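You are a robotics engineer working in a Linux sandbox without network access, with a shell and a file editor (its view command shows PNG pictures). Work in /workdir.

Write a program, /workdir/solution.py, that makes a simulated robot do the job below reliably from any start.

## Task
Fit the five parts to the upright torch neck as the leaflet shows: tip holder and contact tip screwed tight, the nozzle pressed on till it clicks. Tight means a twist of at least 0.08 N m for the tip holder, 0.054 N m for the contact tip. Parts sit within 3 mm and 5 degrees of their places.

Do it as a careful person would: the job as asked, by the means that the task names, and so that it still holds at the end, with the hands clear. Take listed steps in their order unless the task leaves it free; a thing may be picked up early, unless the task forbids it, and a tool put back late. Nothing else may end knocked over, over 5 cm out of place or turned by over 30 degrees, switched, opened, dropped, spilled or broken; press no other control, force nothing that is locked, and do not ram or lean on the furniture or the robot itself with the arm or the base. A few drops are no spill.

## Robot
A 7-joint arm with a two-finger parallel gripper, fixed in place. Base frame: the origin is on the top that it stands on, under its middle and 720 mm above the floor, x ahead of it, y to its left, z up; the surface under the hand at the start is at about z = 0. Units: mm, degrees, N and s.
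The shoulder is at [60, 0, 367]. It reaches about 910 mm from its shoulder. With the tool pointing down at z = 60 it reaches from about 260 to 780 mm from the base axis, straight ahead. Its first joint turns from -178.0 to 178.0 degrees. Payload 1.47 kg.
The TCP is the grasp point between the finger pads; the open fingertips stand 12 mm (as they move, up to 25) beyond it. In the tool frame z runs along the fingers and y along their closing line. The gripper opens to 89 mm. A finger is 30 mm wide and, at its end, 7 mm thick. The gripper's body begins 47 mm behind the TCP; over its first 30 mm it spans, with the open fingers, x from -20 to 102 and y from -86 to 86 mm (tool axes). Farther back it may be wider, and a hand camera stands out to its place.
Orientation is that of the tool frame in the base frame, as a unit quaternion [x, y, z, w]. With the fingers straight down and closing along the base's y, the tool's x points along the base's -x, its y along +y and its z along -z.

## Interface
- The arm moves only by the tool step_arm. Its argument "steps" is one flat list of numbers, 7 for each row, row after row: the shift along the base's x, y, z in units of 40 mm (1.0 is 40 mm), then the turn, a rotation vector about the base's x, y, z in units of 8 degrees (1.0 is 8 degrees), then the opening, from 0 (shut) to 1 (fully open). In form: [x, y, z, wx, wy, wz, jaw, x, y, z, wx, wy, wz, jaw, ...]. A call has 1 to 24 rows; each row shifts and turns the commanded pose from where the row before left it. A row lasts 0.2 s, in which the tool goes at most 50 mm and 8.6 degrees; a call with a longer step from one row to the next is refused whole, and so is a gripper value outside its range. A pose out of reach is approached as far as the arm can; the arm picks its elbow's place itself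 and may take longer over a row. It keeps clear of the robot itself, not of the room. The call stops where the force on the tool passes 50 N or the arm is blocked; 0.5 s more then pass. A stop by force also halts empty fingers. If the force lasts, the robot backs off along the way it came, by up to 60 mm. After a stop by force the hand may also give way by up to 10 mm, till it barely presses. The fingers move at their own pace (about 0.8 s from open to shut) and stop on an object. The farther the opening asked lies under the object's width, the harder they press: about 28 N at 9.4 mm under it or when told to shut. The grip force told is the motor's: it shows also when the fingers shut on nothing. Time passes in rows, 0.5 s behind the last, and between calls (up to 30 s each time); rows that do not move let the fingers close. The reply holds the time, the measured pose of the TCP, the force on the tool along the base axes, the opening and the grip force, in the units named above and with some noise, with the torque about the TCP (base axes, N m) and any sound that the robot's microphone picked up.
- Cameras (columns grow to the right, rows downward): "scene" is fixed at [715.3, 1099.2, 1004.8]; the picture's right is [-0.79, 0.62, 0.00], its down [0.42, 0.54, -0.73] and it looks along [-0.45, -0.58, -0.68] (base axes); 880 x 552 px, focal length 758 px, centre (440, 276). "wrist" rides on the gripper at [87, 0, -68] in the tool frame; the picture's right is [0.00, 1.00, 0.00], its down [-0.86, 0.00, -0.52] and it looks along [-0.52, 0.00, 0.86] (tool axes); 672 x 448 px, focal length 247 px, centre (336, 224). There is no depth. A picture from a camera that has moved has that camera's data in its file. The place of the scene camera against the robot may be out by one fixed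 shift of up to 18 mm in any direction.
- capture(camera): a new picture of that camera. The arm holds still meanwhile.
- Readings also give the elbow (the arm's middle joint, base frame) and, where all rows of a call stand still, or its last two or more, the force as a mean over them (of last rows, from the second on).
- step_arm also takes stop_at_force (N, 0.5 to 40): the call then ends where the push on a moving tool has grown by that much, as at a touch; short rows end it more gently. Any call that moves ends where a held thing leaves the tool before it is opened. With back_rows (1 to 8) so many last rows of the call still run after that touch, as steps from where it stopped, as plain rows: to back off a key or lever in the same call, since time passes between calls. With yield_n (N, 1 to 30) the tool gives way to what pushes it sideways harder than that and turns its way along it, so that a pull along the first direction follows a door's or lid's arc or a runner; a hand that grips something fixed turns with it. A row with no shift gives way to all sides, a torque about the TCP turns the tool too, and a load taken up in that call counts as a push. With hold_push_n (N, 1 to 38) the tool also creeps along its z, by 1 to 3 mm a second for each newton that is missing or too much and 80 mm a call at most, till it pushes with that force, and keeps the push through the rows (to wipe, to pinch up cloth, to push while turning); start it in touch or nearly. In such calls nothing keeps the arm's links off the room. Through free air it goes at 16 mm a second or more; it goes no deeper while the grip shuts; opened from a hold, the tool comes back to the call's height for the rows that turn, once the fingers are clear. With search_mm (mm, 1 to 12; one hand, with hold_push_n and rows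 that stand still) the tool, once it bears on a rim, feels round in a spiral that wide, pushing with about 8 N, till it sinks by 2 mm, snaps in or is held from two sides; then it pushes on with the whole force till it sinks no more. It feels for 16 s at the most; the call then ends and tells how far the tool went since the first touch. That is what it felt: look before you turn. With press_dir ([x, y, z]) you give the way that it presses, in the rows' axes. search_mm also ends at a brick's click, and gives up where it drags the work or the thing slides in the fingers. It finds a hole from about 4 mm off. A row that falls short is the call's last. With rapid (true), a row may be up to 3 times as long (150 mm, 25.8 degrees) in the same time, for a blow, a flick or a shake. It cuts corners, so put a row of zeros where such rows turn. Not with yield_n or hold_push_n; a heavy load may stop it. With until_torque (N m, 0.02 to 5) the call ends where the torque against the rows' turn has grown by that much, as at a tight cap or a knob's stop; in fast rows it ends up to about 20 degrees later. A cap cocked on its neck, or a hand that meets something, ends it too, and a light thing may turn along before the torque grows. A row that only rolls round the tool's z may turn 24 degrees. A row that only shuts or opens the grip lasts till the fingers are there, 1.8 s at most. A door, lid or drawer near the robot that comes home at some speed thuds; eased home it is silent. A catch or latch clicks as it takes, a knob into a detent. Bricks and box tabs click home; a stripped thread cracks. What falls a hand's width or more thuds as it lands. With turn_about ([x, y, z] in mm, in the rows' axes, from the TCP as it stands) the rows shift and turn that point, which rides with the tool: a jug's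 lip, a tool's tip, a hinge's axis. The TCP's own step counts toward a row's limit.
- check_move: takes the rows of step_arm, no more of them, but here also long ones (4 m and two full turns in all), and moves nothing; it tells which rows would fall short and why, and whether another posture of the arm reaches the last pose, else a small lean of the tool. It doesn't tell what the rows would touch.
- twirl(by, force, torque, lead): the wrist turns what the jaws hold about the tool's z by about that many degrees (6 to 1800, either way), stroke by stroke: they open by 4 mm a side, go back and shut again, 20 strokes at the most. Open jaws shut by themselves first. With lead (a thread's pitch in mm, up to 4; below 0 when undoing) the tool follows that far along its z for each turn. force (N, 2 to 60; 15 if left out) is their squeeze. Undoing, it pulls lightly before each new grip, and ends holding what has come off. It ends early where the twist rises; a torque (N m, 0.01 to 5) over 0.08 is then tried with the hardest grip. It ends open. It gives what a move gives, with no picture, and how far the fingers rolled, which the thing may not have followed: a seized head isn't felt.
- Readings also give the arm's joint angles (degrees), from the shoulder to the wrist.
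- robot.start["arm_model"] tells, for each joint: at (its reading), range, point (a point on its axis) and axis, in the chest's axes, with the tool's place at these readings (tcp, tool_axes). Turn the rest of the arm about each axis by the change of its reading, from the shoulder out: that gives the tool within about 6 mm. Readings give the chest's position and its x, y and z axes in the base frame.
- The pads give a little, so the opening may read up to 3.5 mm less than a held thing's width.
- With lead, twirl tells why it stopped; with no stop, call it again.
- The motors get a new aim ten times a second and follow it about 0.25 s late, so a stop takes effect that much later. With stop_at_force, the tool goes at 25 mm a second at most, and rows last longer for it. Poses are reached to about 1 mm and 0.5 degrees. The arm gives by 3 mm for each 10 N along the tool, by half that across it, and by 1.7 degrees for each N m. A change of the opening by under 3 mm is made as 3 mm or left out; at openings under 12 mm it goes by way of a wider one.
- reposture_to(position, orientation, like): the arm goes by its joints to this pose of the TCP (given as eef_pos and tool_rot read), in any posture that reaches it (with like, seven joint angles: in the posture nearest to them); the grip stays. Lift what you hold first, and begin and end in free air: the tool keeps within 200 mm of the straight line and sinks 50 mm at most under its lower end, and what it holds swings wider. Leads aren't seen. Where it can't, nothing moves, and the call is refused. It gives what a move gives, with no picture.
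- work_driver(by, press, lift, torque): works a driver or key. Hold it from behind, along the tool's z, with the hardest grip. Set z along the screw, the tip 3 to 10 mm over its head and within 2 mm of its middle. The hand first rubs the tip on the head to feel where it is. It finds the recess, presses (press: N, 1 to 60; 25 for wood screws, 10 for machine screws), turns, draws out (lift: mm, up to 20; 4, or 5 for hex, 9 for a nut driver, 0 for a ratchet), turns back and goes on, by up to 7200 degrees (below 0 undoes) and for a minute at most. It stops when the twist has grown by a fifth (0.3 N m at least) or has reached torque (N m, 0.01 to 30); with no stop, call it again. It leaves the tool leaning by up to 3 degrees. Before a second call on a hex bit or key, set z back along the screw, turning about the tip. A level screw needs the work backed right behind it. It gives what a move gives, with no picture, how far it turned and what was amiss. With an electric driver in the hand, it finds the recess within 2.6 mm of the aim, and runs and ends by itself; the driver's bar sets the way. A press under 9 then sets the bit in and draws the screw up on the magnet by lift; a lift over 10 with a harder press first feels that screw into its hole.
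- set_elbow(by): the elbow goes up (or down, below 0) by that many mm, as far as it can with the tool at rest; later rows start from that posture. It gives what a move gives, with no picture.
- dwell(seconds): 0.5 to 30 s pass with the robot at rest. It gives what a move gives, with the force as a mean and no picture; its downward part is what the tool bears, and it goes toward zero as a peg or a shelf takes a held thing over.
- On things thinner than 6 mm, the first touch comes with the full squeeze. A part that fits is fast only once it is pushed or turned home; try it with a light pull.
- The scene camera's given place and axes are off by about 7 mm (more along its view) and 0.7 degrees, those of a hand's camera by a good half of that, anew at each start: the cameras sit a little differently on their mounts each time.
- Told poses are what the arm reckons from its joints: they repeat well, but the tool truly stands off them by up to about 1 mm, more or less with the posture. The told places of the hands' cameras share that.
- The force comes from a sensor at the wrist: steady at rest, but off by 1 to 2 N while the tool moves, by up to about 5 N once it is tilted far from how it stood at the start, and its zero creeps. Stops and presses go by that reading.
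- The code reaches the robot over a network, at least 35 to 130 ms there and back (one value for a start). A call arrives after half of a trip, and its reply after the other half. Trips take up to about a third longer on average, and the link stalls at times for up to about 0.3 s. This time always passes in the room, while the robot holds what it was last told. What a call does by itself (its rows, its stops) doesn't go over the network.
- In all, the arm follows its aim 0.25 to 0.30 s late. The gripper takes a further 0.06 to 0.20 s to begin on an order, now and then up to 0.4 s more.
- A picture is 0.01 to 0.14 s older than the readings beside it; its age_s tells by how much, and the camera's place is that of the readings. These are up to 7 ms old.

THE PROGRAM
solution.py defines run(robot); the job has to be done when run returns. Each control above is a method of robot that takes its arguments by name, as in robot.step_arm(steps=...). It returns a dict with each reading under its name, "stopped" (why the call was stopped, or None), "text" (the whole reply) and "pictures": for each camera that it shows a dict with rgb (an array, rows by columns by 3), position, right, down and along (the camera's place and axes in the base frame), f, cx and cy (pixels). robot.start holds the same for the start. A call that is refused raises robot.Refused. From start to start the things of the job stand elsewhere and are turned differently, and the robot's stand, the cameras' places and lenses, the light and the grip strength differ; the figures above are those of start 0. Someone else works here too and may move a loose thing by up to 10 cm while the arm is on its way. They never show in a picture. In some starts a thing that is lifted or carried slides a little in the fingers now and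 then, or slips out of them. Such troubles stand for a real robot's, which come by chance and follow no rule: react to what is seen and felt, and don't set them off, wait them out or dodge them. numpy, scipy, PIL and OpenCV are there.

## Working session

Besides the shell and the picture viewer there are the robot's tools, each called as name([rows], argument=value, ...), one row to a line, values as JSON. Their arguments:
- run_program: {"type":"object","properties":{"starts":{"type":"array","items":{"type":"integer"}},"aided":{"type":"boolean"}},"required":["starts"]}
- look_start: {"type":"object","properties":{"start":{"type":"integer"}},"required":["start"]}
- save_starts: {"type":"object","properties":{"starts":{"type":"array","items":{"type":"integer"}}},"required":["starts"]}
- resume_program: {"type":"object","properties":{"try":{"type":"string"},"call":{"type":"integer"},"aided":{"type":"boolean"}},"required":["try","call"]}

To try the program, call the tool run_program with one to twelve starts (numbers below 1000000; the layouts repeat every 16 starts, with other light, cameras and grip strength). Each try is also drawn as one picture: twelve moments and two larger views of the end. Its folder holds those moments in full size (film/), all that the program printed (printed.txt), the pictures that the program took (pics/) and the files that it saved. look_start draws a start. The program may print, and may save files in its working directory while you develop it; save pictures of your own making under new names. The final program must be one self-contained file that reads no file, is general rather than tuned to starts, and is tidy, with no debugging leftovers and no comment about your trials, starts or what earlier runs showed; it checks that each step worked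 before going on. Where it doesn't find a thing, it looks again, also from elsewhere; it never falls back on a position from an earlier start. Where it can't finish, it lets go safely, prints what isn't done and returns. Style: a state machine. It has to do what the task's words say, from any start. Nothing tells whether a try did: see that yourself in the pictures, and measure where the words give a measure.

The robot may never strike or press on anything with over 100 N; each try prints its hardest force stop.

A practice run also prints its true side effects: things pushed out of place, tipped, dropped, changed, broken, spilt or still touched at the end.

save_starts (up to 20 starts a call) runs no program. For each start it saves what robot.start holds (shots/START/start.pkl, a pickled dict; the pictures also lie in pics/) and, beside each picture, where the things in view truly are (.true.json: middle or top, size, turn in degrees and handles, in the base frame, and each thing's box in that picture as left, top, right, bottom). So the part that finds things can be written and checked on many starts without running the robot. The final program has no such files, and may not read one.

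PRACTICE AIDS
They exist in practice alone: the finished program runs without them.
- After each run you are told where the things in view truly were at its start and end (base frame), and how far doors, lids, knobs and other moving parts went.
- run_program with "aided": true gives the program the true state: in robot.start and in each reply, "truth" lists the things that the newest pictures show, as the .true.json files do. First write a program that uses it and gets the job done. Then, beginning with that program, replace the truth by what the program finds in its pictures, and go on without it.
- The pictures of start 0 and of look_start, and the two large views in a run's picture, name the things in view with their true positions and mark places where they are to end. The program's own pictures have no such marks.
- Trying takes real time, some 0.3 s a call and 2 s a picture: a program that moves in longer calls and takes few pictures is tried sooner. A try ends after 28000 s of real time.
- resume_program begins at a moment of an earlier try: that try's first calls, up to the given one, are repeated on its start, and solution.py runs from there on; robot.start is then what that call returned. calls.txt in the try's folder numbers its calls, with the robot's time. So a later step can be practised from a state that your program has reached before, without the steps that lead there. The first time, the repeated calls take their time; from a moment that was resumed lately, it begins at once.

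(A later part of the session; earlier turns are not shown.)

```bash
cd /workdir; cat dev/src/4_arm.py
```

```text
# ---------------------------------------------------------------- moving the arm

class Arm:
    """The robot's controls, with the commanded pose kept track of."""
    FREE_STEP, CARRY_STEP = 35.0, 11.0      # mm per row

    def __init__(self, robot):
        self.robot = robot
        self.opening = FULL_OPENING
        self.take(robot.start, adopt=True)

    def take(self, reply, adopt=False):
        self.reply = reply
        self.position = np.array(reply["eef_pos"], float)
        self.rotation = Rotation.from_quat(reply["tool_rot"]).as_matrix()
        self.joints = np.array(reply["joint angles"], float)
        self.width = reply["grip_width"]
        if adopt or reply["stopped"]:
            self.aim, self.aim_rotation = self.position, self.rotation

    @property
    def gripping(self):
        return self.opening == 0 and self.width > 4

    def follow(self, positions, rotations, rest=0, **options):
        """Commands these poses, one a row; gives the reason where the move was stopped."""
        spins = Rotation.from_matrix(rotations @ np.r_[[self.aim_rotation], rotations[:-1]].transpose(0, 2, 1))
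        rows = np.zeros((len(positions) + rest, 7))
        rows[:len(positions), :6] = np.c_[np.diff(np.r_[[self.aim], positions], axis=0) / 40, spins.as_rotvec(degrees=True) / 8]
        rows[:, 6] = self.opening / FULL_OPENING
        self.aim, self.aim_rotation = positions[-1], rotations[-1]
        for first in range(0, len(rows), 24):
            self.take(self.robot.step_arm(steps=rows[first:first + 24].ravel().tolist(), **options))
            if self.reply["stopped"]:
                return self.reply["stopped"]
        return None

    def rows(self, position, rotation=None, step=None, rest=1, **options):
        """Commands a straight move; gives the reason where it was stopped."""
        rotation = self.aim_rotation if rotation is None else rotation
        step = step or (self.CARRY_STEP if self.gripping else self.FREE_STEP)
        shift, spin = position - self.aim, Rotation.from_matrix(rotation @ self.aim_rotation.T).as_rotvec(degrees=True)
        count = int(np.ceil(max(np.linalg.norm(shift) / step, np.linalg.norm(spin) / 6, 1)))
        shares = np.arange(1, count + 1)[:, None] / count
        return self.follow(self.aim + shares * shift, turn(shares * spin) @ self.aim_rotation, rest, **options)

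    def check(self, stopped):
        if stopped and "left the tool" in stopped:
            raise Setback("it slipped out of the fingers")
        if stopped:
            raise Snag(f"a move was cut short ({stopped})")

    def line(self, position, rotation=None):
        self.check(self.rows(position, rotation))
        if np.linalg.norm(self.position - position) > 4:
            raise Snag("a move fell short")

    def rise(self, by):
        self.line(self.aim + by * UP)

    def lower(self, height, step=1.0):
        """Goes down to this height; tells whether something was met. Only a touch that repeats counts."""
        while self.position[2] > height:
            start = self.position[2]
            stopped = self.rows(at_height(self.aim, height), step=step, rest=0, stop_at_force=3.0)
            if not stopped:
                break
            if "as much as was asked" not in stopped:
                self.check(stopped)
            if start - self.position[2] < 1.5:
                return True
        return False

    def jaws(self, opening):
        if opening != self.opening:
            self.opening = opening
            self.rows(self.aim, rest=2)

    def swing(self, joints):
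        """Goes to this posture, in shorter legs where the robot finds no way at once; tells whether it got there."""
        position, rotation = (chain[0, 7] for chain in forward(joints[None]))
        try:
            reply = self.robot.reposture_to(position=position.tolist(), like=joints.tolist(),
                                            orientation=Rotation.from_matrix(rotation).as_quat().tolist())
        except self.robot.Refused:
            return abs(joints - self.joints).max() > 25 and self.swing((joints + self.joints) / 2) and self.swing(joints)
        self.aim, self.aim_rotation = position, rotation
        self.take(reply)
        self.check(reply["stopped"])
        return True

    def glide(self, joints):
        """Like `swing`, but slowly, so that a part that slips out of the fingers is not flung across the bench."""
        way = np.linspace(self.joints, joints, 500)
        positions, rotations = (chain[:, 7] for chain in forward(way))
        spins = np.degrees(Rotation.from_matrix(rotations[1:] @ rotations[:-1].transpose(0, 2, 1)).magnitude())
        shifts = np.linalg.norm(np.diff(positions, axis=0), axis=1)
        clock = np.cumsum(np.maximum(np.maximum(shifts / self.CARRY_STEP, spins / 5), abs(way[1] - way[0]).max() / 5))
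        stops = 1 + np.searchsorted(clock, np.linspace(0, clock[-1], 2 + int(clock[-1]))[1:])
        for leg in np.array_split(stops, 1 + len(stops) // 12):
            self.check(self.follow(positions[leg], rotations[leg]))
            if abs(self.joints - way[leg[-1]]).max() > 20 and not self.swing(way[leg[-1]]):
                return False
        return True

    def feel_for_hole(self, width):
        """Feels round with the held part; tells whether it sank in or is held from two sides."""
        rows = [0, 0, 0, 0, 0, 0, self.opening / FULL_OPENING] * 3
        self.take(self.robot.step_arm(steps=rows, hold_push_n=7.0, search_mm=width), adopt=True)
        return "held from two sides" in (self.reply["stopped"] or "")

    def twirl(self, **settings):
        """Runs a part down its thread; tells whether something stopped it."""
        self.take(self.robot.twirl(**settings), adopt=True)
        self.opening = self.width
        return bool(self.reply["stopped"])

    def twist_after(self, angle):
        """Turns the hand clockwise and reads the wrist's twist before it can ease off."""
        self.check(self.rows(self.aim, turn(-angle * UP) @ self.aim_rotation, rest=0))
        return self.reply["moment"][2]

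    def tighten(self, goal):
        """Grips the part between the fingers and turns it on in small steps; gives the twist that it has taken."""
        self.twist_after(min(100 - self.joints[6], 0))
        idle = np.mean([self.twist_after(0) for _ in range(4)])
        self.jaws(0.0)
        twists = [self.twist_after(3) - idle]
        while len(twists) < 2 or np.mean(twists[-2:]) < goal and len(twists) < 14:
            twists.append(self.twist_after(3) - idle)
        return np.mean(twists[-2:])


class Reach(NamedTuple):
    """A pose of the hand that is fit to be taken, and the posture in which to arrive over it."""
    position: np.ndarray
    rotation: np.ndarray
    opening: float
    approach: float
    joints: np.ndarray


class Planner:
    """Picks poses and paths that the arm reaches without touching anything."""

    def __init__(self, arm, room):
        self.arm, self.room = arm, room
        self.load = np.empty((0, 3))
        self.shunned, self.last_posture = [], arm.joints

    def hand_gaps(self, positions, rotations, opening, off_bench=False):
        points, extra = hand_points(round(opening))
        points, extra = np.r_[points, self.load], np.r_[extra, np.zeros(len(self.load))]
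        world = positions[:, None] + points @ rotations.transpose(0, 2, 1)
        over_bench = world[..., 2] if off_bench else np.where(extra > 0, world[..., 2], np.inf)
        return (np.minimum(self.room.distance(world), over_bench) - extra).min(1)

    def arm_gaps(self, joints):
        middles, radii = arm_balls(joints)
        return (np.minimum(self.room.distance(middles), middles[..., 2]) - radii).min(1)

    def postures(self, positions, rotations, approach):
        """For each pose, the best joint angles at `approach` over it, and their cost (inf where none will do)."""
        seeds = seed_postures(positions, rotations)
        positions, rotations = np.repeat(positions, 5, 0), np.repeat(rotations, 5, 0)
        high, high_reached = inverse(positions + approach * UP, rotations, seeds)
        low, low_reached = inverse(positions, rotations, high)
        gaps = np.minimum(self.arm_gaps(low), self.arm_gaps(high))
        costs = (np.maximum(awkwardness(low), awkwardness(high)) + 0.1 * abs(high - low)[:, [2, 4]].sum(1)
                 + 0.2 * np.maximum(30 - gaps, 0) + 0.005 * abs(high - self.arm.joints).sum(1))
        if len(self.load):
            costs += 0.2 * np.maximum(abs(high[:, 4] - self.arm.joints[4]) - 100, 0)
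        for joints in self.shunned:
            costs += 12 * (abs(high - joints).max(1) < 12)
        costs = np.where(low_reached & high_reached & (gaps > 8), costs, np.inf).reshape(-1, 5)
        return high.reshape(-1, 5, 7)[np.arange(len(costs)), costs.argmin(1)], costs.min(1)

    def choose(self, options, opening, approach, need, limit=np.inf):
        """The best of the (cost, position, rotation) options that leaves the hand `need` mm of room, or None."""
        options, best, lowest = sorted(options, key=lambda option: option[0]), None, limit
        for first in range(0, len(options), 60):
            costs, positions, rotations = map(np.array, zip(*options[first:first + 60]))
            if costs[0] > lowest - 2:
                break
            gaps = np.minimum(*(self.hand_gaps(positions + up * UP, rotations, opening) for up in (0, approach)))
            free = gaps >= need
            if free.any():
                positions, rotations = positions[free], rotations[free]
                joints, effort = self.postures(positions, rotations, approach)
                costs = costs[free] + effort + np.maximum(need + 8 - gaps[free], 0)
                k = costs.argmin()
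                if costs[k] < lowest:
                    best, lowest = Reach(positions[k], rotations[k], opening, approach, joints[k]), costs[k]
        return best

    def lifted(self, joints):
        """The posture itself, then others like it with the hand ever higher: straight up, else off the range's rim."""
        position, rotation = (chain[0, 7] for chain in forward(joints[None]))
        outward = (position - SHOULDER) * [1, 1, 0]
        inset = unit(outward) * np.clip(np.linalg.norm(outward), 400, 600) - outward
        postures = [joints]
        for up in (40, 90, 160, 250):
            lifted, reached = inverse(position + up * UP + np.outer((0, 0.4, 1), inset), np.array([rotation] * 3), [joints] * 3)
            postures += list(lifted[reached][:1])
        return postures

    def tightness(self, route):
        """By how much the route lacks the room it should have (inf where it comes too near a thing)."""
        path = np.concatenate([np.linspace(a, b, 3 + int(abs(b - a).max() / 2.5)) for a, b in zip(route, route[1:])])
        places, frames = forward(path)
        gone = np.r_[0, np.cumsum(np.linalg.norm(np.diff(places[:, 7], axis=0), axis=1))]
        lack = 0.0
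        for gaps in (self.arm_gaps(path), self.hand_gaps(places[:, 7], frames[:, 7], self.arm.width, off_bench=True)):
            wanted = np.minimum(gaps[0] + 0.15 * gone, gaps[-1] + 0.15 * (gone[-1] - gone)) - 4
            if (gaps < np.minimum(wanted, min(12, gaps[0] - 4, gaps[-1] - 4))).any():
                return np.inf
            lack += max((np.minimum(wanted, 35) - gaps).max(), 0)
        return lack

    def travel(self, reach):
        """Brings the hand over the reach by the joints, lifting it at either end as far as needed."""
        self.last_posture = reach.joints
        for least in (0, 2, 4, 6):
            exits, entries = self.lifted(self.arm.joints), self.lifted(reach.joints)
            best, lowest = None, np.inf
            for i, j in sorted(np.ndindex(len(exits), len(entries)), key=sum):
                if least <= i + j < lowest:
                    stops = [exits[i]] * (i > 0) + [entries[j]] * (j > 0) + [reach.joints]
                    cost = i + j + self.tightness([self.arm.joints] + stops)
                    if cost < lowest:
                        best, lowest = stops, cost
            if best and all(map(self.arm.glide if len(self.load) else self.arm.swing, best)):
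                return self.arm.line(reach.position + reach.approach * UP, reach.rotation)
        raise Snag("there is no free way for the arm")


# ---------------------------------------------------------------- ways to take and set down a part

ROLL_OVER_TILTS = (-18, 72)


def lowest_finger_point(rotation, opening):
    """The lowest corner of the fingertips from the TCP, whether they are open this far or shut."""
    corners = np.array(list(itertools.product((-15, 15), (-opening / 2 - 7.5, opening / 2 + 7.5), [25.1]))) @ rotation.T
    return corners[:, 2].min()


def in_hand(pose, position, rotation):
    """The pose in tool axes once the shutting fingers have centred the part."""
    axis = pose.axis @ rotation
    return Pose((pose.centre - position) @ rotation * [1, 0, 1], unit(axis * ([0, 1, 0] if abs(axis[1]) > 0.7 else [1, 0, 1])))


def in_room(held, position, rotation):
    return Pose(position + rotation @ held.centre, rotation @ held.axis)


def top_grasps(part, pose):
    position = pose.centre + (part.hold - part.length / 2) * UP
    toward = heading_of(SHOULDER - position)
    return [(abs(offset) / 40, position, tool(round(toward) + offset)) for offset in range(-165, 166, 15)]


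def roll_over_grasps(part, pose):
    """Grasps from which a quarter turn of the hand sets the part on its lower end, or lays a standing one down."""
    tilt = ROLL_OVER_TILTS[0]
    if not pose.lying:
        headings, heels = range(0, 360, 15), [part.radius]
    else:
        headings = [heading_of(-pose.axis) + flip for flip in ((0, 180) if part.two_way else (0,))]
        heels = [part.length / 2 - extra for extra in ((12, 6, 18) if part is NOZZLE else (0,))]
    height = 1.0 if pose.lying else max(1.5, part.length - 50)
    options = []
    for heading, (rank, heel) in itertools.product(headings, enumerate(heels)):
        rotation = tool(heading, tilt)
        setback = 2 * PAD_HALF_WIDTH * np.cos(np.radians(tilt)) + 1.2
        corner = at_height(pose.centre + (heel - setback) * level(heading), height)
        options.append((rank, corner - rotation @ [PAD_HALF_WIDTH, 0, fingertip(2 * part.radius)], rotation))
    return options


def any_grasps(part, pose, opening):
    """All the grasps that hold the part well enough to move it, upright and central ones first."""
    if pose.lying:
        headings, rolls = heading_of(pose.axis) + np.array([0, 180]), (0, -12, 12)
    else:
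        headings, rolls = range(0, 360, 15), (0,)
    spine = pose.centre + (np.linspace(*part.grip, 15)[:, None] - part.length / 2) * pose.axis
    span = (part.grip[1] - part.grip[0]) / 15
    lifts = (1, 4, 7.5, 10) if pose.lying else np.array([2, 8]) + max(0, part.length - 55)
    options = []
    for heading, tilt, roll in itertools.product(headings, (0, -15, 15, -30, 30, 45, 60), rolls):
        rotation = tool(heading, tilt, roll)
        upward = np.cross(level(heading), rotation[:, 1])
        for along, lift in itertools.product(range(-24, 25, 6), lifts):
            position = spine[7] + along * level(heading)
            position = position + upward * (lift - lowest_finger_point(rotation, opening) - position[2]) / upward[2]
            x, _, z = ((spine - position) @ rotation).T
            depth = np.clip(np.min([PAD_HALF_WIDTH - abs(x), 24.5 - z, z + 12], 0), 0, 4)
            if depth.sum() * span >= 18:
                hold = min(depth.sum() * span, 70)
                options.append((abs(tilt) / 8 + abs(roll) + abs(along) / 12 + (70 - hold) / 5, position, rotation))
    return options


def end_grasps(part, pose):
    """Grasps by the two ends, for a part that lies up against something."""
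    options = []
    for flip, tilt, aside, lift in itertools.product((-90, 90), (0, -15, 15, -30, 30), range(-12, 13, 3), (1, 4, 7.5)):
        heading = heading_of(pose.axis) + flip
        rotation = tool(heading, tilt)
        corners = np.array([[x, 0, fingertip(part.length)] for x in (-PAD_HALF_WIDTH, PAD_HALF_WIDTH)])
        position = at_height(pose.centre + aside * level(heading), lift - (corners @ rotation[2]).min())
        position -= (position[2] - pose.centre[2]) * np.tan(np.radians(tilt)) * level(heading)
        x, _, z = (pose.centre - position) @ rotation
        if abs(x) < PAD_HALF_WIDTH - 2 and z < fingertip(part.length) - 2:
            options.append((abs(tilt) / 8 + abs(aside) / 4 + lift / 2, position, rotation))
    return options
```

```bash
cd /workdir; cat dev/src/5_job.py; cat dev/src/9_debug.py
```

```text
# ---------------------------------------------------------------- the job

class Job:
    """The state machine: each state does one step, checks it and returns the next state."""
    LOOK_OPENING = 60.0
    SETBACKS_PER_PART = 16
    MOVES_PER_PART = 20
    SEARCHES_IN_A_ROW = 6

    def __init__(self, robot):
        self.robot = robot
        self.arm, self.room = Arm(robot), Room()
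        self.planner = Planner(self.arm, self.room)
        self.mount, self.offset = np.zeros(6), np.zeros(3)
        self.calibrated = self.at_torch = False
        self.to_fit = list(PARTS)
        self.setbacks = self.moves = self.searches = 0
        self.pose = self.held = None
        self.leads = []

    @property
    def part(self):
        return self.to_fit[0]

    def run(self):
        state = self.find_torch
        while state:
            try:
                state = state()
            except (Setback, self.robot.Refused) as setback:
                print(f"{self.part.name}: {setback}")
                self.setbacks += 1
                if isinstance(setback, Snag):
                    self.planner.shunned.append(self.planner.last_posture)
                state = self.recover if self.setbacks <= self.SETBACKS_PER_PART else self.give_up

    # ------------------------------------------------------------ looking

    def look(self):
        """A wrist picture in which the hand is masked."""
        view = View(self.robot.capture(camera="wrist")["pictures"]["wrist"])
        view.correct(self.mount, self.offset)
        view.hide([self.arm.position + box_points(box, 100) @ self.arm.rotation.T
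                   for box in finger_boxes(self.arm.width) + [PALM]])
        return view

    def look_at_bench(self):
        view = self.look()
        view.hide(self.room.fixed_solids() + self.room.torch_solids())
        self.room.carve(view)
        return view

    def tour(self, centre, height, back, twist=0):
        """Takes the camera to four sides of a place in turn."""
        self.arm.jaws(self.LOOK_OPENING)
        toward = heading_of(SHOULDER - centre)
        for offset in np.array([-135, -45, 45, 135]) * (1 if self.arm.joints[6] > 0 else -1) + twist:
            heading = toward + offset
            options = [(up / 20, at_height(centre, height + up) - back * level(heading), tool(heading))
                       for up in (0, 50, 100)]
            reach = self.planner.choose(options, self.LOOK_OPENING, approach=0, need=22)
            if reach:
                self.planner.travel(reach)
                yield self.look()

    def viewpoint(self, pose, earlier):
        """A reach from which the camera has a close, free view of the pose, unlike that in the earlier views."""
        options = []
        for heading, height, ahead in itertools.product(range(0, 360, 20), (0, 40, 90, 160), (0, 45, 90, -40)):
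            position = at_height(pose.centre, max(80, 2 * pose.centre[2] + 45) + height) + ahead * level(heading)
            options.append((height / 10 + abs(ahead) / 15, position, tool(heading)))
        cameras = np.array([position + rotation @ CAMERA_PLACE for _, position, rotation in options])
        sight = self.room.distance(np.linspace(cameras, pose.centre + 0.35 * (cameras - pose.centre), 8)).min(0)
        extras = np.maximum(25 - sight, 0)
        for view in earlier:
            apart = np.degrees(np.arccos(unit(cameras - pose.centre) @ unit(view.place - pose.centre)))
            extras += np.maximum(38 - apart, 0) * (1.0 if view is earlier[-1] else 0.3)
        options = [(cost + extra, *rest) for (cost, *rest), extra in zip(options, extras)]
        return self.planner.choose(options, self.LOOK_OPENING, approach=0, need=15)

    # ------------------------------------------------------------ states: getting to know the place

    def find_torch(self):
        for way in (None, 0, 55, -55):
            if way is not None:
                position = at_height(SHOULDER + 450 * level(way), 380)
                reach = self.planner.choose([(0, position, tool(way + 180))], FULL_OPENING, approach=0, need=20)
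                if reach is None:
                    continue
                self.planner.travel(reach)
            for camera in ("scene", "wrist"):
                score, place = spot_neck(View(self.robot.capture(camera=camera)["pictures"][camera]))
                if score > 0.5:
                    self.room.neck = place
                    return self.measure_room
        raise Setback("the torch neck is not to be seen")

    def measure_room(self):
        room, twist = self.room, (0, 20, -20)[self.setbacks % 3]
        high = list(self.tour(room.neck, 335, 60, twist))
        places = [place for score, place in map(spot_neck, high) if score > 0.4]
        if len(places) < 2:
            raise Setback("the torch neck is not where it seemed to be")
        room.neck = np.median(places, 0)
        self.place_furniture(high, [])
        low, offsets = [], []
        for view in self.tour(room.neck, 165, 0, twist):
            low.append(view)
            offsets.append(view.told_place - self.arm.position - self.arm.rotation @ CAMERA_PLACE)
        if len(low) < 4:
            raise Setback("the torch neck cannot be seen from all sides")
        self.offset = np.mean(offsets, 0) * [1, 1, 0]
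        self.mount = calibrate(high + low, room.neck, self.offset)
        _, neck = match(low, NECK, [NECK.standing(room.neck, NECK.home)], 10)
        neck, misfit = refine(low, NECK, neck, [[3, 0, 0, 0, 0, 0], [0, 3, 0, 0, 0, 0], [0, 0, 1, 0, 0, 0]])
        if misfit > 0.7:
            raise Setback("the torch neck's outline does not fit")
        room.neck = at_height(neck.centre, 0)
        self.place_furniture(high, low)
        self.calibrated = True
        return self.search

    def place_furniture(self, high, low):
        leaflet = fit_leaflet(high, self.room.neck)
        if leaflet is None:
            raise Setback("the leaflet is not to be seen")
        self.room.furnish(fit_plate(high + low, self.room.neck), leaflet)

    def search(self):
        """Maps the bench afresh and lists where the part may be; each failure widens the search."""
        room = self.room
        if self.searches == self.SEARCHES_IN_A_ROW:
            return self.give_up
        room.filled = None
        views = list(self.tour(room.neck, 250, 50, twist=(0, 25, -25)[self.searches % 3]))
        if self.searches > 1:
            way = heading_of(room.neck - SHOULDER) + (90, -90, 0, 180)[(self.searches - 2) % 4]
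            views += self.tour(room.neck + 170 * level(way), 300, 0)
        room.forget_loose_things()
        for view in views:
            view.hide(room.fixed_solids() + room.torch_solids())
            view.hide_expanses()
            room.carve(view)
        self.searches += 1
        self.leads = [pose for score, pose in room.candidates(self.part, views)[:self.searches] if score > 0.35]
        return self.inspect

    def inspect(self):
        """Looks closely at the next lead from two sides, or more if need be, to learn just how the part lies."""
        if not self.leads:
            print(f"{self.part.name}: not found")
            return self.search
        pose, views = self.leads.pop(0), []
        self.arm.jaws(self.LOOK_OPENING)
        while len(views) < 4:
            reach = self.viewpoint(pose, views)
            if reach is None:
                break
            self.planner.travel(reach)
            views.append(self.look_at_bench())
            score, pose, sureness = self.room.identify(views[-3:], self.part, pose.centre, 25)
            if score < 0.45:
                break
            if len(views) > 1 and score > 0.65 - 0.03 * len(views) and (sureness >= 1 or len(views) == 4):
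                self.pose, self.leads, self.searches = pose, [], 0
                self.room.leave_out(self.part, pose)
                return self.take
        return self.inspect

    # ------------------------------------------------------------ states: getting the part upright in the hand

    def take(self):
        """Takes the part to fit it if it stands, else to stand it up, else to move it to where there is room."""
        part, pose, planner = self.part, self.pose, self.planner
        self.moves += 1
        if self.moves > self.MOVES_PER_PART:
            return self.give_up
        width = 2 * part.radius
        if not self.room.touches_plate(part, pose):
            grasps = top_grasps(part, pose) if pose.upright else roll_over_grasps(part, pose)
            approach = 70 if part is NOZZLE and not pose.lying else 45
            for play in (18, 12):
                reach = planner.choose(grasps, width + play, approach, need=3, limit=25)
                if reach:
                    self.grasp(reach, width)
                    return self.carry_to_torch if pose.upright else self.roll_over
        for play, need in ((16, 4), (12, 2.5), (7, 1.5), (7, 0)):
            ways = [(any_grasps(part, pose, width + play), width)] + [(end_grasps(part, pose), part.length)] * int(pose.lying)
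            for grasps, span in ways:
                reach = planner.choose(grasps, span + play, approach=50, need=need, limit=np.inf if need < 2 else 20)
                if reach:
                    self.grasp(reach, span)
                    return self.move_aside
        raise Setback("there is no way to take hold of it")

    def grasp(self, reach, span):
        """Takes a last look from over the part, goes down to it, shuts the fingers and lifts it."""
        arm, part, room = self.arm, self.part, self.room
        self.planner.travel(reach)
        arm.jaws(reach.opening)
        views, was = [self.look_at_bench()], self.pose
        turns = (0, -4, 4, -8, 8) if was.lying else (0,)
        score, pose = match(views, part, [Pose(was.centre, turn(angle * UP) @ was.axis) for angle in turns], 14)
        if score < 0.4:
            raise Setback("it is no longer where it was")
        pose, _ = room.fit(views, part, pose)
        swivel = turn((heading_of(pose.axis) - heading_of(was.axis)) * was.lying * UP)
        position = at_height(pose.centre + swivel @ (reach.position - was.centre), reach.position[2])
        rotation = swivel @ reach.rotation
        before, after = self.planner.hand_gaps(np.array([reach.position, position]), np.array([reach.rotation, rotation]),
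                                               reach.opening)
        if after < min(0.5, before - 1.5):
            raise Setback("it has shifted toward something else")

        arm.line(position + reach.approach * UP, rotation)
        blocked = arm.lower(position[2] + 7, step=2.5) or arm.lower(position[2] - 2 * pose.lying, step=0.8)
        if blocked and arm.position[2] > position[2] + 2.5:
            raise Snag("the fingers met something on the way down")
        if blocked:
            arm.rise(0.5 + fingertip(span) - fingertip(reach.opening))
        if not self.shut_on(span):
            raise Snag(f"the fingers shut to {arm.width} mm, which is not its width")
        self.hold(pose)
        arm.rise(reach.approach)
        self.check_grip()

    def shut_on(self, span):
        self.arm.jaws(0.0)
        return -3.5 < self.arm.width - span < 2

    def hold(self, pose):
        self.held = in_hand(pose, self.arm.position, self.arm.rotation)
        self.planner.load = np.concatenate(self.part.solids(self.held, 8))

    def empty_hand(self):
        self.held, self.planner.load = None, np.empty((0, 3))

    def check_grip(self):
        if not self.arm.gripping:
            raise Setback("it slipped out of the fingers")

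    def free_places(self):
        """Places on the bench with room round them, and a cost for each."""
        room = self.room
        inland = cv2.distanceTransform(room.bench_area().view(np.uint8), cv2.DIST_L2, 5)[::14, ::14] * room.CELL
        places = room.cells[::14, ::14][inland > 70]
        gaps, headroom = room.distance(places + 3 * UP), room.distance(places + 160 * UP)
        out = np.linalg.norm((places - SHOULDER)[:, :2], axis=1)
        costs = (np.linalg.norm((places - self.arm.position)[:, :2], axis=1) / 60 + np.maximum(75 - gaps, 0) / 5
                 + np.maximum(130 - headroom, 0) / 10 + np.maximum(220 - inland[inland > 70], 0) / 15
                 + np.maximum(abs(out - 490) - 70, 0) / 15)
        return [(cost, place) for cost, place, fit in zip(costs, places, (gaps > 30) & (out > 330) & (out < 680)) if fit]

    def resting_position(self, place, rotation):
        """Where the TCP is when the held part, its middle over the place, touches the bench."""
        return at_height(place - rotation @ self.held.centre, -(self.planner.load @ rotation[2]).min())

    def roll_over(self):
        options = []
        for cost, place in self.free_places():
            toward = round(heading_of(SHOULDER - place))
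            for offset in (-45, 45, -60, 60, -30, 30):
                rotation = tool(toward + offset, ROLL_OVER_TILTS[1])
                options.append((cost, self.resting_position(place, rotation), rotation))
        return self.set_down(options)

    def move_aside(self):
        """Sets the part down flat or on end, much as it was taken, but turned so that it is easy to roll over."""
        axis = self.arm.aim_rotation @ self.held.axis
        square = unit(axis * ([1, 1, 0] if abs(axis[2]) < 0.7 else UP))
        options, levelled = [], turn(np.degrees(np.cross(axis, square))) @ self.arm.aim_rotation
        for cost, place in self.free_places():
            for angle in range(0, 360, 30):
                rotation = turn(angle * UP) @ levelled
                facing = (rotation @ self.held.axis) @ unit((place - SHOULDER) * [1, 1, 0])
                options.append((cost + 4 * (1 - facing), self.resting_position(place, rotation), rotation))
        return self.set_down(options)

    def set_down(self, options):
        arm = self.arm
        reach = self.planner.choose(options, min(arm.width + 16, FULL_OPENING), approach=45, need=6)
        if reach is None:
            raise Setback("there is no place to set it down")
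        self.planner.travel(reach)
        self.check_grip()
        blocked = arm.lower(reach.position[2] + 8, step=2.5) or arm.lower(reach.position[2] - 20, step=0.6)
        self.check_grip()
        if not blocked or arm.position[2] > reach.position[2] + 9:
            self.room.mark(reach.position, 40, True)
            raise Setback("it did not meet the bench at the bench's height")
        self.leads = [in_room(self.held, arm.position, arm.rotation)]
        self.let_go(reach.opening)
        arm.rise(45 + self.part.length / 2)
        return self.inspect

    def let_go(self, opening):
        self.arm.jaws(opening)
        self.empty_hand()

    # ------------------------------------------------------------ states: fitting the part

    def over_torch(self, rotation, height):
        """The TCP's position that puts the held part's lower end on the torch's axis at this height."""
        return at_height(self.room.neck, height) - rotation @ self.lower_end()

    def lower_end(self):
        return self.held.centre - self.part.length / 2 * self.held.axis

    def end_height(self):
        return (self.arm.position + self.arm.rotation @ self.lower_end())[2]

    def go_over_torch(self, position_for):
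        toward = round(heading_of(SHOULDER - self.room.neck))
        rotations = [(abs(offset) / 30, tool(toward + offset)) for offset in range(-90, 91, 30)]
        options = [(cost, position_for(rotation), rotation) for cost, rotation in rotations]
        reach = self.planner.choose(options, 2 * self.part.radius, approach=15, need=3)
        if reach is None:
            raise Setback("the hand cannot get over the torch")
        self.planner.travel(reach)
        self.arm.line(reach.position)

    def look_at_hold(self, slides):
        """Sees how far the part has slid in the fingers; tells whether it could be made out."""
        pose = measure_slide(self.look(), self.part, in_room(self.held, self.arm.position, self.arm.rotation), slides)
        if pose:
            self.hold(pose)
        return pose is not None

    def carry_to_torch(self):
        self.at_torch = True
        self.go_over_torch(lambda rotation: self.over_torch(rotation, self.room.torch_top + 14))
        return self.slip_on

    def slip_on(self):
        """Lowers the part onto the torch, feeling for the way in where it meets a rim."""
        arm, part = self.arm, self.part
        rotation = arm.aim_rotation
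        for width in (3.0, 5.0, 7.0):
            arm.line(at_height(arm.aim, self.over_torch(rotation, self.room.torch_top + 14)[2]))
            self.check_grip()
            self.look_at_hold(range(-6, 7, 2))
            arm.line(self.over_torch(rotation, self.room.torch_top + 6), rotation)
            arm.lower(self.over_torch(rotation, part.rim + 3)[2], step=2.5)
            caught, last_height = False, np.inf
            while True:
                arm.lower(self.over_torch(rotation, part.seat - 7)[2], step=0.8)
                self.check_grip()
                height = self.end_height()
                if height < (part.rim if caught else part.seat + min(5, 0.4 * (part.rim - part.seat))):
                    return self.fasten
                if height > last_height - 1.5:
                    break
                caught, last_height = arm.feel_for_hole(width) and part.pitch, height
        raise Setback("it does not go onto the torch")

    def fasten(self):
        return self.screw if self.part.pitch else self.press if self.part is NOZZLE else self.release

    def back_off(self):
        """Opens the fingers and lifts them clear of the part on the torch."""
        top = max(self.room.torch_top, self.part.seat + self.part.length)
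        self.let_go(2 * self.part.radius + 16)
        self.arm.line(at_height(self.arm.aim, top + fingertip(0) + 14))
        self.arm.line(at_height(self.room.neck, top + fingertip(0) + 14))

    def release(self):
        """Lets go of a part that only has to rest in its place, and sees it there."""
        part = self.part
        self.back_off()
        self.arm.jaws(self.LOOK_OPENING)
        view, pose = self.look(), part.standing(self.room.neck, part.home)
        side = np.concatenate([part.circle(pose, height, part.radius) for height in np.linspace(*part.grip, 7)[1:-1]])
        facing = unit((side - pose.centre) * [1, 1, 0]) @ unit((view.place - pose.centre) * [1, 1, 0]) > 0.6
        if view.share(part.colour, side[facing]) < 0.5:
            raise Setback("it is not to be seen in its place")
        return self.next_part

    def screw(self):
        """Starts the thread, centres the hand on the torch, and turns on until the part is tight."""
        arm, part = self.arm, self.part
        self.empty_hand()
        goal, enough, twist = 1.55 * part.twist, 1.25 * part.twist, 0.0
        arm.twirl(by=150, force=20, torque=goal, lead=part.pitch)
        arm.line(at_height(self.room.neck, part.seat + part.hold - 0.5))
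        for _ in range(4):
            if arm.twirl(by=1440, force=20, torque=goal, lead=part.pitch):
                twist = arm.tighten(goal)
            if twist >= enough:
                break
        self.back_off()
        if twist < enough:
            raise Setback(f"it did not come tight ({twist:.3f} N m)")
        print(f"{part.name}: tightened with {twist:.3f} N m")
        proud = self.feel_top() - part.home - part.length
        arm.rise(15)
        if abs(proud) > 2:
            raise Setback(f"it came tight {proud:.1f} mm off its place")
        return self.next_part

    def feel_top(self):
        """The height of the top of the part on the torch, felt with the shut fingers."""
        arm = self.arm
        arm.jaws(0.0)
        arm.lower(self.part.home + self.part.length + fingertip(0) - 5, step=0.8)
        return arm.position[2] - fingertip(0)

    def press(self):
        """Presses on the nozzle's top with the shut fingers, keeping them on its axis, till it clicks."""
        arm, part = self.arm, self.part
        self.back_off()
        self.feel_top()
        clicked, unloaded = False, arm.reply["ft_force"][2]
        for _ in range(40):
            push = arm.reply["ft_force"][2] - unloaded
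            if clicked or push > 46 or arm.position[2] - fingertip(0) < part.home + part.length - 4:
                break
            stray = (self.room.neck - arm.position) * [1, 1, 0]
            stopped = arm.rows(arm.aim + 0.7 * stray - (2.5 if push < 10 else 1.2) * UP, rest=2)
            clicked = "snap" in arm.reply["text"] or "click" in arm.reply["text"]
            if stopped:
                break
        proud = arm.position[2] - fingertip(0) - part.home - part.length
        arm.rows(arm.position + 2 * UP, step=8)
        arm.line(at_height(self.room.neck, part.home + part.length + fingertip(0) + 20))
        if not clicked or abs(proud) > 2:
            raise Setback(f"no click; it stands {proud:.1f} mm proud")
        return self.next_part

    def next_part(self):
        part = self.to_fit.pop(0)
        print(f"{part.name}: fitted")
        self.room.torch_top = max(self.room.torch_top, part.home + part.length)
        self.setbacks = self.moves = self.searches = 0
        self.at_torch = False
        return self.search if self.to_fit else self.finish

    # ------------------------------------------------------------ states: trouble and the end

    def recover(self):
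        """Gets the hand into free air, then puts down what it holds or goes after the part again."""
        arm = self.arm
        arm.rows(arm.position, rest=2)
        near_torch = self.calibrated and np.linalg.norm((arm.position - self.room.neck)[:2]) < 40
        try_torch, self.at_torch = near_torch and self.at_torch, False
        if arm.gripping and self.held is None:
            arm.jaws(min(arm.width + 12, FULL_OPENING))
        if not arm.gripping:
            self.empty_hand()
        if not self.calibrated:
            return self.find_torch
        clear = self.room.torch_top + self.part.hold + 20 if near_torch else 110
        arm.rows(at_height(arm.aim, max(arm.aim[2], clear)))
        return self.move_aside if self.held else self.retake if try_torch else self.search

    def retake(self):
        """Feels whether the part is on the torch after all, and if so goes on from there."""
        arm, part = self.arm, self.part
        arm.jaws(2 * part.radius + 24)
        self.go_over_torch(lambda _: at_height(self.room.neck, part.rim + part.length + fingertip(0) + 10))
        if arm.lower(part.seat + part.hold, step=2.5) or not self.shut_on(2 * part.radius):
            self.back_off()
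            return self.search
        self.at_torch = True
        self.hold(part.standing(self.room.neck, part.seat))
        if not self.look_at_hold(np.arange(part.home - 2, part.rim + 6, 2) - part.seat):
            self.hold(part.standing(self.room.neck, part.rim))
        return self.fasten if self.end_height() < part.seat + 1.2 else self.slip_on

    def give_up(self):
        """Sets down what is held, clear of the torch."""
        arm = self.arm
        if arm.gripping:
            if np.linalg.norm((arm.position - self.room.neck)[:2]) < 110:
                arm.rows(at_height(arm.aim, self.room.torch_top + self.part.hold + 20))
                arm.rows(at_height(self.room.neck - 130 * self.room.wall[0], arm.aim[2]))
            arm.lower(10, step=2.5)
            self.let_go(min(arm.width + 16, FULL_OPENING))
        print("Not done: " + ", ".join(part.name for part in self.to_fit))
        return self.finish

    def finish(self):
        self.arm.rows(at_height(self.arm.aim, max(self.arm.aim[2], 300)))
        if not self.to_fit:
            print("All five parts are fitted.")


def run(robot):
    Job(robot).run()


# ======== development hooks ========
import pickle, time, sys, traceback
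np.set_printoptions(precision=2, suppress=True, linewidth=220)
_LOG = []; _TXT = []; _OWN = []
import builtins
def print(*a):
    line = ' '.join(str(x) for x in a); _TXT.append(line)
    if not line.startswith(('  ', '==')) and not line.endswith((': fitted','N m')): builtins.print(line[:1500])
_STD = ('t','eef_pos','tool_rot','ft_force','moment','grip_width','grip_force','joint angles','elbow','chest position','chest axes',"joints allow a turn about the tool's z of",'mean force')
class _Rec:
    def __init__(s, robot):
        s._r = robot; s.Refused = robot.Refused; s.start = robot.start; s.n = 0; s.truth = {}; s.npic = 0
        s._t(robot.start); _LOG.append(('start', {}, dict(robot.start, pictures=None)))
    def _t(s, r):
        t = r.get('truth')
        if isinstance(t, dict): t = t.get('things', [])
        for x in t or []:
            if isinstance(x, dict) and 'name' in x: s.truth[x['name']] = x
    def __getattr__(s, name):
        def f(**k):
            s.n += 1
            try: r = getattr(s._r, name)(**k)
            except s.Refused as e:
                _LOG.append((name, k, e if False else ('refused', str(e)))); print(f'   [{s.n}] REFUSED', name, e, np.round(k.get('like', 0))); raise
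            s._t(r); rr = dict(r)
            if rr.get('pictures'):
                rr['pictures'] = {c: dict(p, rgb=None) for c, p in rr['pictures'].items()}
            _LOG.append((name, k, rr))
            if name == 'capture':
                s.npic += 1; print(f'   [{s.n}] picture {s.npic}')
            else:
                extra = [x[:70] for x in r['text'].split('\n') if x.split(':')[0] not in _STD and 'force on the tool changed by as much' not in x]
                opt = {a: b for a, b in k.items() if a not in ('steps', 'position', 'orientation', 'like', 'stop_at_force')}
                print(f"   [{s.n}] {name[:4]}{'G' if 'stop_at_force' in k else ''} t{r['t']} {r['eef_pos']} F{r['ft_force']} M{r['moment'][2]} w{r['grip_width']} q{np.round(r['joint angles']).astype(int).tolist()}".replace(', ', ','),
                      ('like' + str(np.round(k['like']).astype(int).tolist()).replace(' ', '')) if 'like' in k else '', opt or '', 'TOUCH' if 'as much as was asked' in (r['stopped'] or '') else '', extra or '')
            return r
        return f
def _fmt(x):
    if isinstance(x, Pose): return f'P({x.centre} az{heading_of(x.axis):.1f} el{np.degrees(np.arcsin(np.clip(x.axis[2],-1,1))):.1f})'
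    if isinstance(x, Reach): return f'Reach({x.position} z{x.rotation[:,2]} o{x.opening:.0f} q{np.round(x.joints)})'
    if isinstance(x, (tuple, list)): return '(' + ' '.join(_fmt(y) for y in x) + ')'
    if isinstance(x, (float, np.floating)): return f'{x:.2f}'
    return str(x)
def _trace(owner, name, pre=False):
    fn = owner[name] if isinstance(owner, dict) else getattr(owner, name)
    def g(*a, **k):
        if pre:
            j = a[0]; tr = j.robot.truth.get(j.to_fit[0].name) if j.to_fit else None
            print('==', name, j.to_fit[0].name if j.to_fit else '', 'held', _fmt(j.held), 'truth', tr and (tr['centre'], tr['tilt']))
        t = time.process_time(); r = fn(*a, **k)
        if not pre: print('  ', name, _fmt(r), f'{time.process_time()-t:.1f}s')
        return r
    if isinstance(owner, dict): owner[name] = g
    else: setattr(owner, name, g)
for _n in ('calibrate', 'refine', 'fit_plate', 'fit_leaflet', 'band_contrast', 'measure_slide'): _trace(globals(), _n)
for _n in ('candidates', 'identify'): _trace(Room, _n)
_trace(Planner, 'choose'); _trace(View, 'share') if False else None
for _n in [n for n in ('find_torch','measure_room','search','inspect','take','roll_over','move_aside','carry_to_torch','slip_on','release','screw','press','next_part','retake','recover','give_up','finish','rescue','reseat','check_hold') if hasattr(Job, n)]: _trace(Job, _n, True)
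def run(robot):
    rec = _Rec(robot); job = Job(rec)
    try: job.run()
    except Exception: print('CRASH', traceback.format_exc())
    finally:
        if getattr(robot, 'replay', False) is not True: pickle.dump(_LOG, open('log.pkl', 'wb'))
    print('  END', job.room.neck, job.mount, job.offset, 'cpu', round(time.process_time()), 'left', [p.name for p in job.to_fit])

    open('debug.txt', 'w').write('\n'.join(_TXT) + '\n')
```

```bash
cd /workdir; cat dev/expbase.py; echo ------; cat dev/expn.py; echo ------; cat dev/hb2.py; echo -----; tail -70 solution.py; ls runs | tail -30; cat dev/show.sh; cat dev/summ.py dev/losses.py dev/tt.py dev/lg.py
```

```text
np.set_printoptions(precision=1,suppress=True,linewidth=200)
def tr(r,name):
    t=r.get('truth') or [];t=t.get('things',[]) if isinstance(t,dict) else t
    return next((x for x in t if name in x['name']),None)
def rep(arm,name,tag=''):
    r=arm.reply;t=tr(r,name)
    print(tag,r['t'],arm.position,'w',r['grip_width'],r['grip_force'],'Fz',r['ft_force'][2],t and (t['centre'],t['yaw'],t['tilt'],((np.array(t['centre'])-arm.position)@arm.rotation).round(1).tolist()),(r['stopped'] or '')[:45],[l for l in r['text'].split('\n') if 'heard' in l])
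------
def run(robot):
    arm=Arm(robot);arm.opening=0.0;toward=round(heading_of(SHOULDER-NECKXY));neck=NECKXY
    def show(tag=''):
        r=arm.reply;t=tr(r,'nozzle');print(f"{tag}{(arm.position-neck).round(1).tolist()} F{np.round(r['ft_force']).astype(int).tolist()} T{t['centre']}{t['tilt']}".replace(', ',',').replace('.0,',',').replace('.0]',']'),[l for l in r['text'].split('\n') if 'heard' in l] or '',(r['stopped'] or '')[18:50])
    show()
    arm.rows(at_height(neck,arm.aim[2]),tool(toward),rest=2);arm.lower(140,0.8);show('A')
    for h in HEADS:
        arm.jaws(38);show('open');arm.line(at_height(neck,DEPTH),tool(toward+h));zero=np.array(arm.reply['ft_force']);arm.jaws(0.0);show('B')
    def push(limit,step):
        for k in range(40):
            f=np.array(arm.reply['ft_force'])-zero
            if f[2]>limit:break
            s=arm.rows(arm.aim+0.1*f*[1,1,0]+0.5*(neck-arm.position)*[1,1,0]-step*UP,rest=2);show()
            if s or 'snap' in arm.reply['text'] or arm.position[2]<120:break
    if VARIANT=='G': push(46,2)
    else:
        push(9,1.5);arm.rows(arm.position);arm.jaws(44);show('rel');arm.line(at_height(neck,215));arm.jaws(0.0);arm.lower(190,0.8);show('top');push(46,1.5)
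    arm.rows(arm.position+1*UP);arm.jaws(44);show()
------
from lg import *
np.set_printoptions(precision=2,suppress=True,linewidth=200)
up=[];
for d in sorted(glob.glob('/workdir/runs/02[02]_*')+glob.glob('/workdir/runs/031_*')+glob.glob('/workdir/runs/017_*')):
    try:R=Run(os.path.basename(d))
    except Exception as e: continue
    for st,part,caps in R.states():
        if st in('inspect','take') and 'holder' in part:
            for k in caps:
                t=R.truth(k,'holder')
                if t['tilt']<5 or t['tilt']>130:
                    v=R.view(k);c=np.array(t['centre'])
                    sc,p=match([v],HOLDER,[HOLDER.standing(c)],14)
                    if sc<0.5:continue
                    p,mf=refine([v],HOLDER,p,[[5,0,0,0,0,0],[0,5,0,0,0,0]])
                    radii=np.arange(2,7.6,0.5);prof=np.array([sample(v.rgb,v.project(HOLDER.circle(p,28,r)))[:,:2].mean() for r in radii])
                    prof=(prof-prof[0])/(prof.max()-prof[0]);r=np.interp(0.5,np.maximum.accumulate(prof),radii)
                    if t['tilt']>100:print(os.path.basename(d),k,st,prof,round(r,2))
                    else: up.append(np.r_[prof,r])
up=np.array(up);print(radii);print(up.min(0));print(np.median(up,0));print(up.max(0),len(up))
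-----
            arm.jaws(min(arm.width + 12, FULL_OPENING))
        if not arm.gripping:
            self.empty_hand()
        if not self.calibrated:
            return self.find_torch
        clear = self.room.torch_top + self.part.hold + 20 if near_torch else 110
        arm.rows(at_height(arm.aim, max(arm.aim[2], clear)))
        return self.move_aside if self.held else self.retake if try_torch else self.search

    def retake(self):
        """Feels whether the part is on the torch after all, and if so goes on from there."""
        arm, part = self.arm, self.part
        arm.jaws(2 * part.radius + 24)
        self.go_over_torch(lambda _: at_height(self.room.neck, part.rim + part.length + fingertip(0) + 10))
        if arm.lower(part.seat + part.hold, step=2.5) or not self.shut_on(2 * part.radius):
            self.back_off()
            return self.search
        self.at_torch = True
        self.hold(part.standing(self.room.neck, part.seat))
        if not self.look_at_hold(np.arange(part.home - 2, part.rim + 6, 2) - part.seat):
            self.hold(part.standing(self.room.neck, part.rim))
        return self.fasten if self.end_height() < part.seat + 1.2 else self.slip_on

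    def give_up(self):
        """Sets down what is held, clear of the torch."""
        arm = self.arm
        if arm.gripping:
            if np.linalg.norm((arm.position - self.room.neck)[:2]) < 110:
                arm.rows(at_height(arm.aim, self.room.torch_top + self.part.hold + 20))
                arm.rows(at_height(self.room.neck - 130 * self.room.wall[0], arm.aim[2]))
            arm.lower(10, step=2.5)
            self.let_go(min(arm.width + 16, FULL_OPENING))
        print("Not done: " + ", ".join(part.name for part in self.to_fit))
        return self.finish

    def finish(self):
        self.arm.rows(at_height(self.arm.aim, max(self.arm.aim[2], 300)))
        if not self.to_fit:
            print("All five parts are fitted.")


def run(robot):
    Job(robot).run()

np.set_printoptions(precision=1,suppress=True,linewidth=200)
def tr(r,name):
    t=r.get('truth') or [];t=t.get('things',[]) if isinstance(t,dict) else t
    return next((x for x in t if name in x['name']),None)
def rep(arm,name,tag=''):
    r=arm.reply;t=tr(r,name)
    print(tag,r['t'],arm.position,'w',r['grip_width'],r['grip_force'],'Fz',r['ft_force'][2],t and (t['centre'],t['yaw'],t['tilt'],((np.array(t['centre'])-arm.position)@arm.rotation).round(1).tolist()),(r['stopped'] or '')[:45],[l for l in r['text'].split('\n') if 'heard' in l])
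NECKXY=np.array([483.1,202.9,0]);VARIANT='G';HEADS=(90,);DEPTH=133
def run(robot):
    arm=Arm(robot);arm.opening=0.0;toward=round(heading_of(SHOULDER-NECKXY));neck=NECKXY
    def show(tag=''):
        r=arm.reply;t=tr(r,'nozzle');print(f"{tag}{(arm.position-neck).round(1).tolist()} F{np.round(r['ft_force']).astype(int).tolist()} T{t['centre']}{t['tilt']}".replace(', ',',').replace('.0,',',').replace('.0]',']'),[l for l in r['text'].split('\n') if 'heard' in l] or '',(r['stopped'] or '')[18:50])
    show()
    arm.rows(at_height(neck,arm.aim[2]),tool(toward),rest=2);arm.lower(140,0.8);show('A')
    for h in HEADS:
        arm.jaws(38);show('open');arm.line(at_height(neck,DEPTH),tool(toward+h));zero=np.array(arm.reply['ft_force']);arm.jaws(0.0);show('B')
    def push(limit,step):
        for k in range(40):
            f=np.array(arm.reply['ft_force'])-zero
            if f[2]>limit:break
            s=arm.rows(arm.aim+0.1*f*[1,1,0]+0.5*(neck-arm.position)*[1,1,0]-step*UP,rest=2);show()
            if s or 'snap' in arm.reply['text'] or arm.position[2]<120:break
    if VARIANT=='G': push(46,2)
    else:
        push(9,1.5);arm.rows(arm.position);arm.jaws(44);show('rel');arm.line(at_height(neck,215));arm.jaws(0.0);arm.lower(190,0.8);show('top');push(46,1.5)
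    arm.rows(arm.position+1*UP);arm.jaws(44);show()
018_start2
019_start2
020_start1
020_start6
021_start6
022_start0
022_start10
022_start11
022_start12
022_start13
022_start14
022_start15
022_start9
023_start12
024_start12
025_start12
026_start12
027_start12
028_start12
029_start12
030_start12
031_start2
031_start3
031_start4
031_start5
031_start7
031_start8
032_start4
033_start4
034_start4
# usage: show.sh run  -> condensed log
grep -v "^   \[[0-9]*\] \(repo\|step \|picture\)\|^   refine\|^   choose\|^   candidates\|^   fit_\|band_con" runs/$1*/debug.txt | sed 's/ q\[[^]]*\]//; s/insulating //; s/contact //; s/gas //; s/tip holder/holder/' | cut -c1-${2:-200}
import pickle,glob,sys,re,numpy as np
from scipy.spatial.transform import Rotation
def yaw(r,name):
    t=r.get('truth') or [];t=t.get('things',[]) if isinstance(t,dict) else t
    return next((x['yaw'] for x in t if name in x['name']),None)
for d in sorted(glob.glob('/workdir/runs/'+sys.argv[1])):
    L=pickle.load(open(d+'/log.pkl','rb'));out=[];last=None;tight=None
    for k,(n,a,r) in enumerate(L):
        if not isinstance(r,dict) or n in('capture','start'):continue
        if n=='twirl' and a['by']>200:
            out.append(f"tw{r.get('fingers rolled')}"+('' if 'torque asked' in (r['stopped'] or '') else '!'+str(r['stopped'])[:50]));tight=[] if r['stopped'] else None;idle=[]
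            name='holder' if a['lead']>1.4 else 'contact';y0=yaw(r,name)
        elif tight is not None and n=='step_arm':
            if a['steps'][6]==0:
                if a['steps'][5] and idle:tight.append(round(100*(r['moment'][2]-np.mean(idle[-4:]))))
            elif tight: out.append(str(tight).replace(' ','')+(f"+{(y0-yaw(r,name))%360:.0f}" if y0 is not None else ''));tight=None
            else: idle.append(r['moment'][2])
        if 'search_mm' in a: out.append(f"S{r['eef_pos'][2]:.0f}")
        if 'heard' in r['text']:
            h=[l for l in r['text'].split('\n') if 'heard' in l][0][7:]
            out.append(h+(f"({last['ft_force'][2]}N z{r['eef_pos'][2]})" if 'snap' in h else ''))
        last=r
    print(d.split('/')[-1],' '.join(out))
from lg import *
for d in sorted(glob.glob('/workdir/runs/'+sys.argv[1])):
    try:r=Run(os.path.basename(d))
    except Exception as e: continue
    grab=None
    for k,(n,a,rep) in enumerate(r.log):
        if n=='capture' or not isinstance(rep,dict) or k==0:continue
        held=rep['grip_force']>10 and rep['grip_width']>5
        p,R,_=r.state(k)
        if held and grab is None:
            grab=(k,rep['t'],p,min(('ring','holder','diffuser','contact','nozzle'),key=lambda x:np.linalg.norm(np.array((r.truth(k,x) or {'centre':[9e9]*3})['centre'])-p)))
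        lost='left the tool' in (rep['stopped'] or '')
        if grab and lost:
            p0,R0,r0=r.state(k-1);t0=r.truth(k-1,grab[3]);t1=r.truth(k,grab[3])
            later=[r.truth(min(k+j,len(r.log)-1),grab[3]) for j in (4,20)]
            print(os.path.basename(d),grab[3][:4],k,n[:4],f"dt {rep['t']-grab[1]:.1f} call {rep['t']-r0['t']:.1f} from",p0.round(),'to',p.round(),'| part',t0['centre'],t0['tilt'],'->',t1['centre'],t1['tilt'],[x['centre'] for x in later],'rolled',round(np.linalg.norm((np.array(later[1]['centre'])-p)[:2])))
        if not held: grab=None
import pickle,sys,glob
L=pickle.load(open(glob.glob('/workdir/runs/'+sys.argv[1])[0]+'/log.pkl','rb'))
for k in range(int(sys.argv[3]),int(sys.argv[4])+1,int(sys.argv[5]) if len(sys.argv)>5 else 1):
    n,a,r=L[k]
    if not isinstance(r,dict) or n=='capture':continue
    t=r.get('truth') or [];t=t.get('things',[]) if isinstance(t,dict) else t
    print(k,n[:4],r['eef_pos'],r['ft_force'],r['grip_width'],[(x['centre'],x['yaw'],x['tilt']) for nm in sys.argv[2].split(',') for x in t if nm in x['name']],(r['stopped'] or '')[15:45])
import sys,pickle,glob,os;sys.path.insert(0,'/workdir/dev')
from core import *
np.set_printoptions(precision=1,suppress=True,linewidth=200)
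class Run:
    def __init__(s,name):
        s.dir=glob.glob(f'/workdir/runs/{name}')[0];s.log=pickle.load(open(s.dir+'/log.pkl','rb'))
        files=[f for f in sorted(glob.glob(s.dir+'/pics/*.png'),key=lambda f:int(os.path.basename(f).split('_')[0])) if not os.path.basename(f).startswith('000')]
        caps=[k for k,e in enumerate(s.log) if e[0]=='capture'];s.files=dict(zip(caps,files));s.caps=caps
        import re
        t=open(s.dir+'/debug.txt').read();m=re.search(r'END \[(.*?)\] \[(.*?)\] \[(.*?)\]',t)
        s.neck,s.mount,s.offset=(np.array(x.split(),float) for x in m.groups())
        g=lambda n:(lambda m:np.array(m[-1].split(),float) if m else None)(re.findall(n+r' \[(.*?)\]',t))
        s.plate,s.leaflet=g('fit_plate'),g('fit_leaflet')
    def state(s,k):
        while not isinstance(s.log[k][2],dict) or 'eef_pos' not in s.log[k][2]:k-=1
        r=s.log[k][2];return np.array(r['eef_pos']),Rotation.from_quat(r['tool_rot']).as_matrix(),r
    def truth(s,k,name):
        while k>=0:
            r=s.log[k][2]
            if isinstance(r,dict):
                t=r.get('truth') or [];t=t.get('things',[]) if isinstance(t,dict) else t
                for x in t:
                    if name in x['name']:return x
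            k-=1
    def picture(s,k):
        (c,p),=s.log[k][2]['pictures'].items();return dict(p,rgb=cv2.imread(s.files[k])[...,::-1].copy())
    def view(s,k,hide=True):
        v=View(s.picture(k));v.correct(s.mount,s.offset);p,R,r=s.state(k)
        if hide:v.hide([p+box_points(b,100)@R.T for b in finger_boxes(r['grip_width'])+[PALM]])
        return v
    def states(s):
        import re
        out=[]
        for line in open(s.dir+'/debug.txt'):
            m=re.match(r'== (\w+) (.*?) held',line)
            if m: out.append([m.group(1),m.group(2),[]])
            m=re.match(r'   \[(\d+)\] picture',line)
            if m: out[-1][2].append(int(m.group(1)))
        return out
    def room(s):
        r=Room();r.neck=s.neck;r.furnish(s.plate,s.leaflet);return r
    def show(s,name,a,b):
        for k in range(a,b+1):
            n,args,r=s.log[k]
            if n=='capture':print(k,'pic');continue
            if not isinstance(r,dict):continue
            p,R,_=s.state(k);t=s.truth(k,name)
            print(k,n[:4],p,'z',R[:,2].round(2).tolist(),'w',r['grip_width'],r['grip_force'],'| T',t['centre'],t['yaw'],t['tilt'],'inhand',(np.array(t['centre'])-p)@R,(r['stopped'] or '')[:40])
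if __name__=='__main__': Run(sys.argv[1]).show(sys.argv[2],int(sys.argv[3]),int(sys.argv[4]))
```

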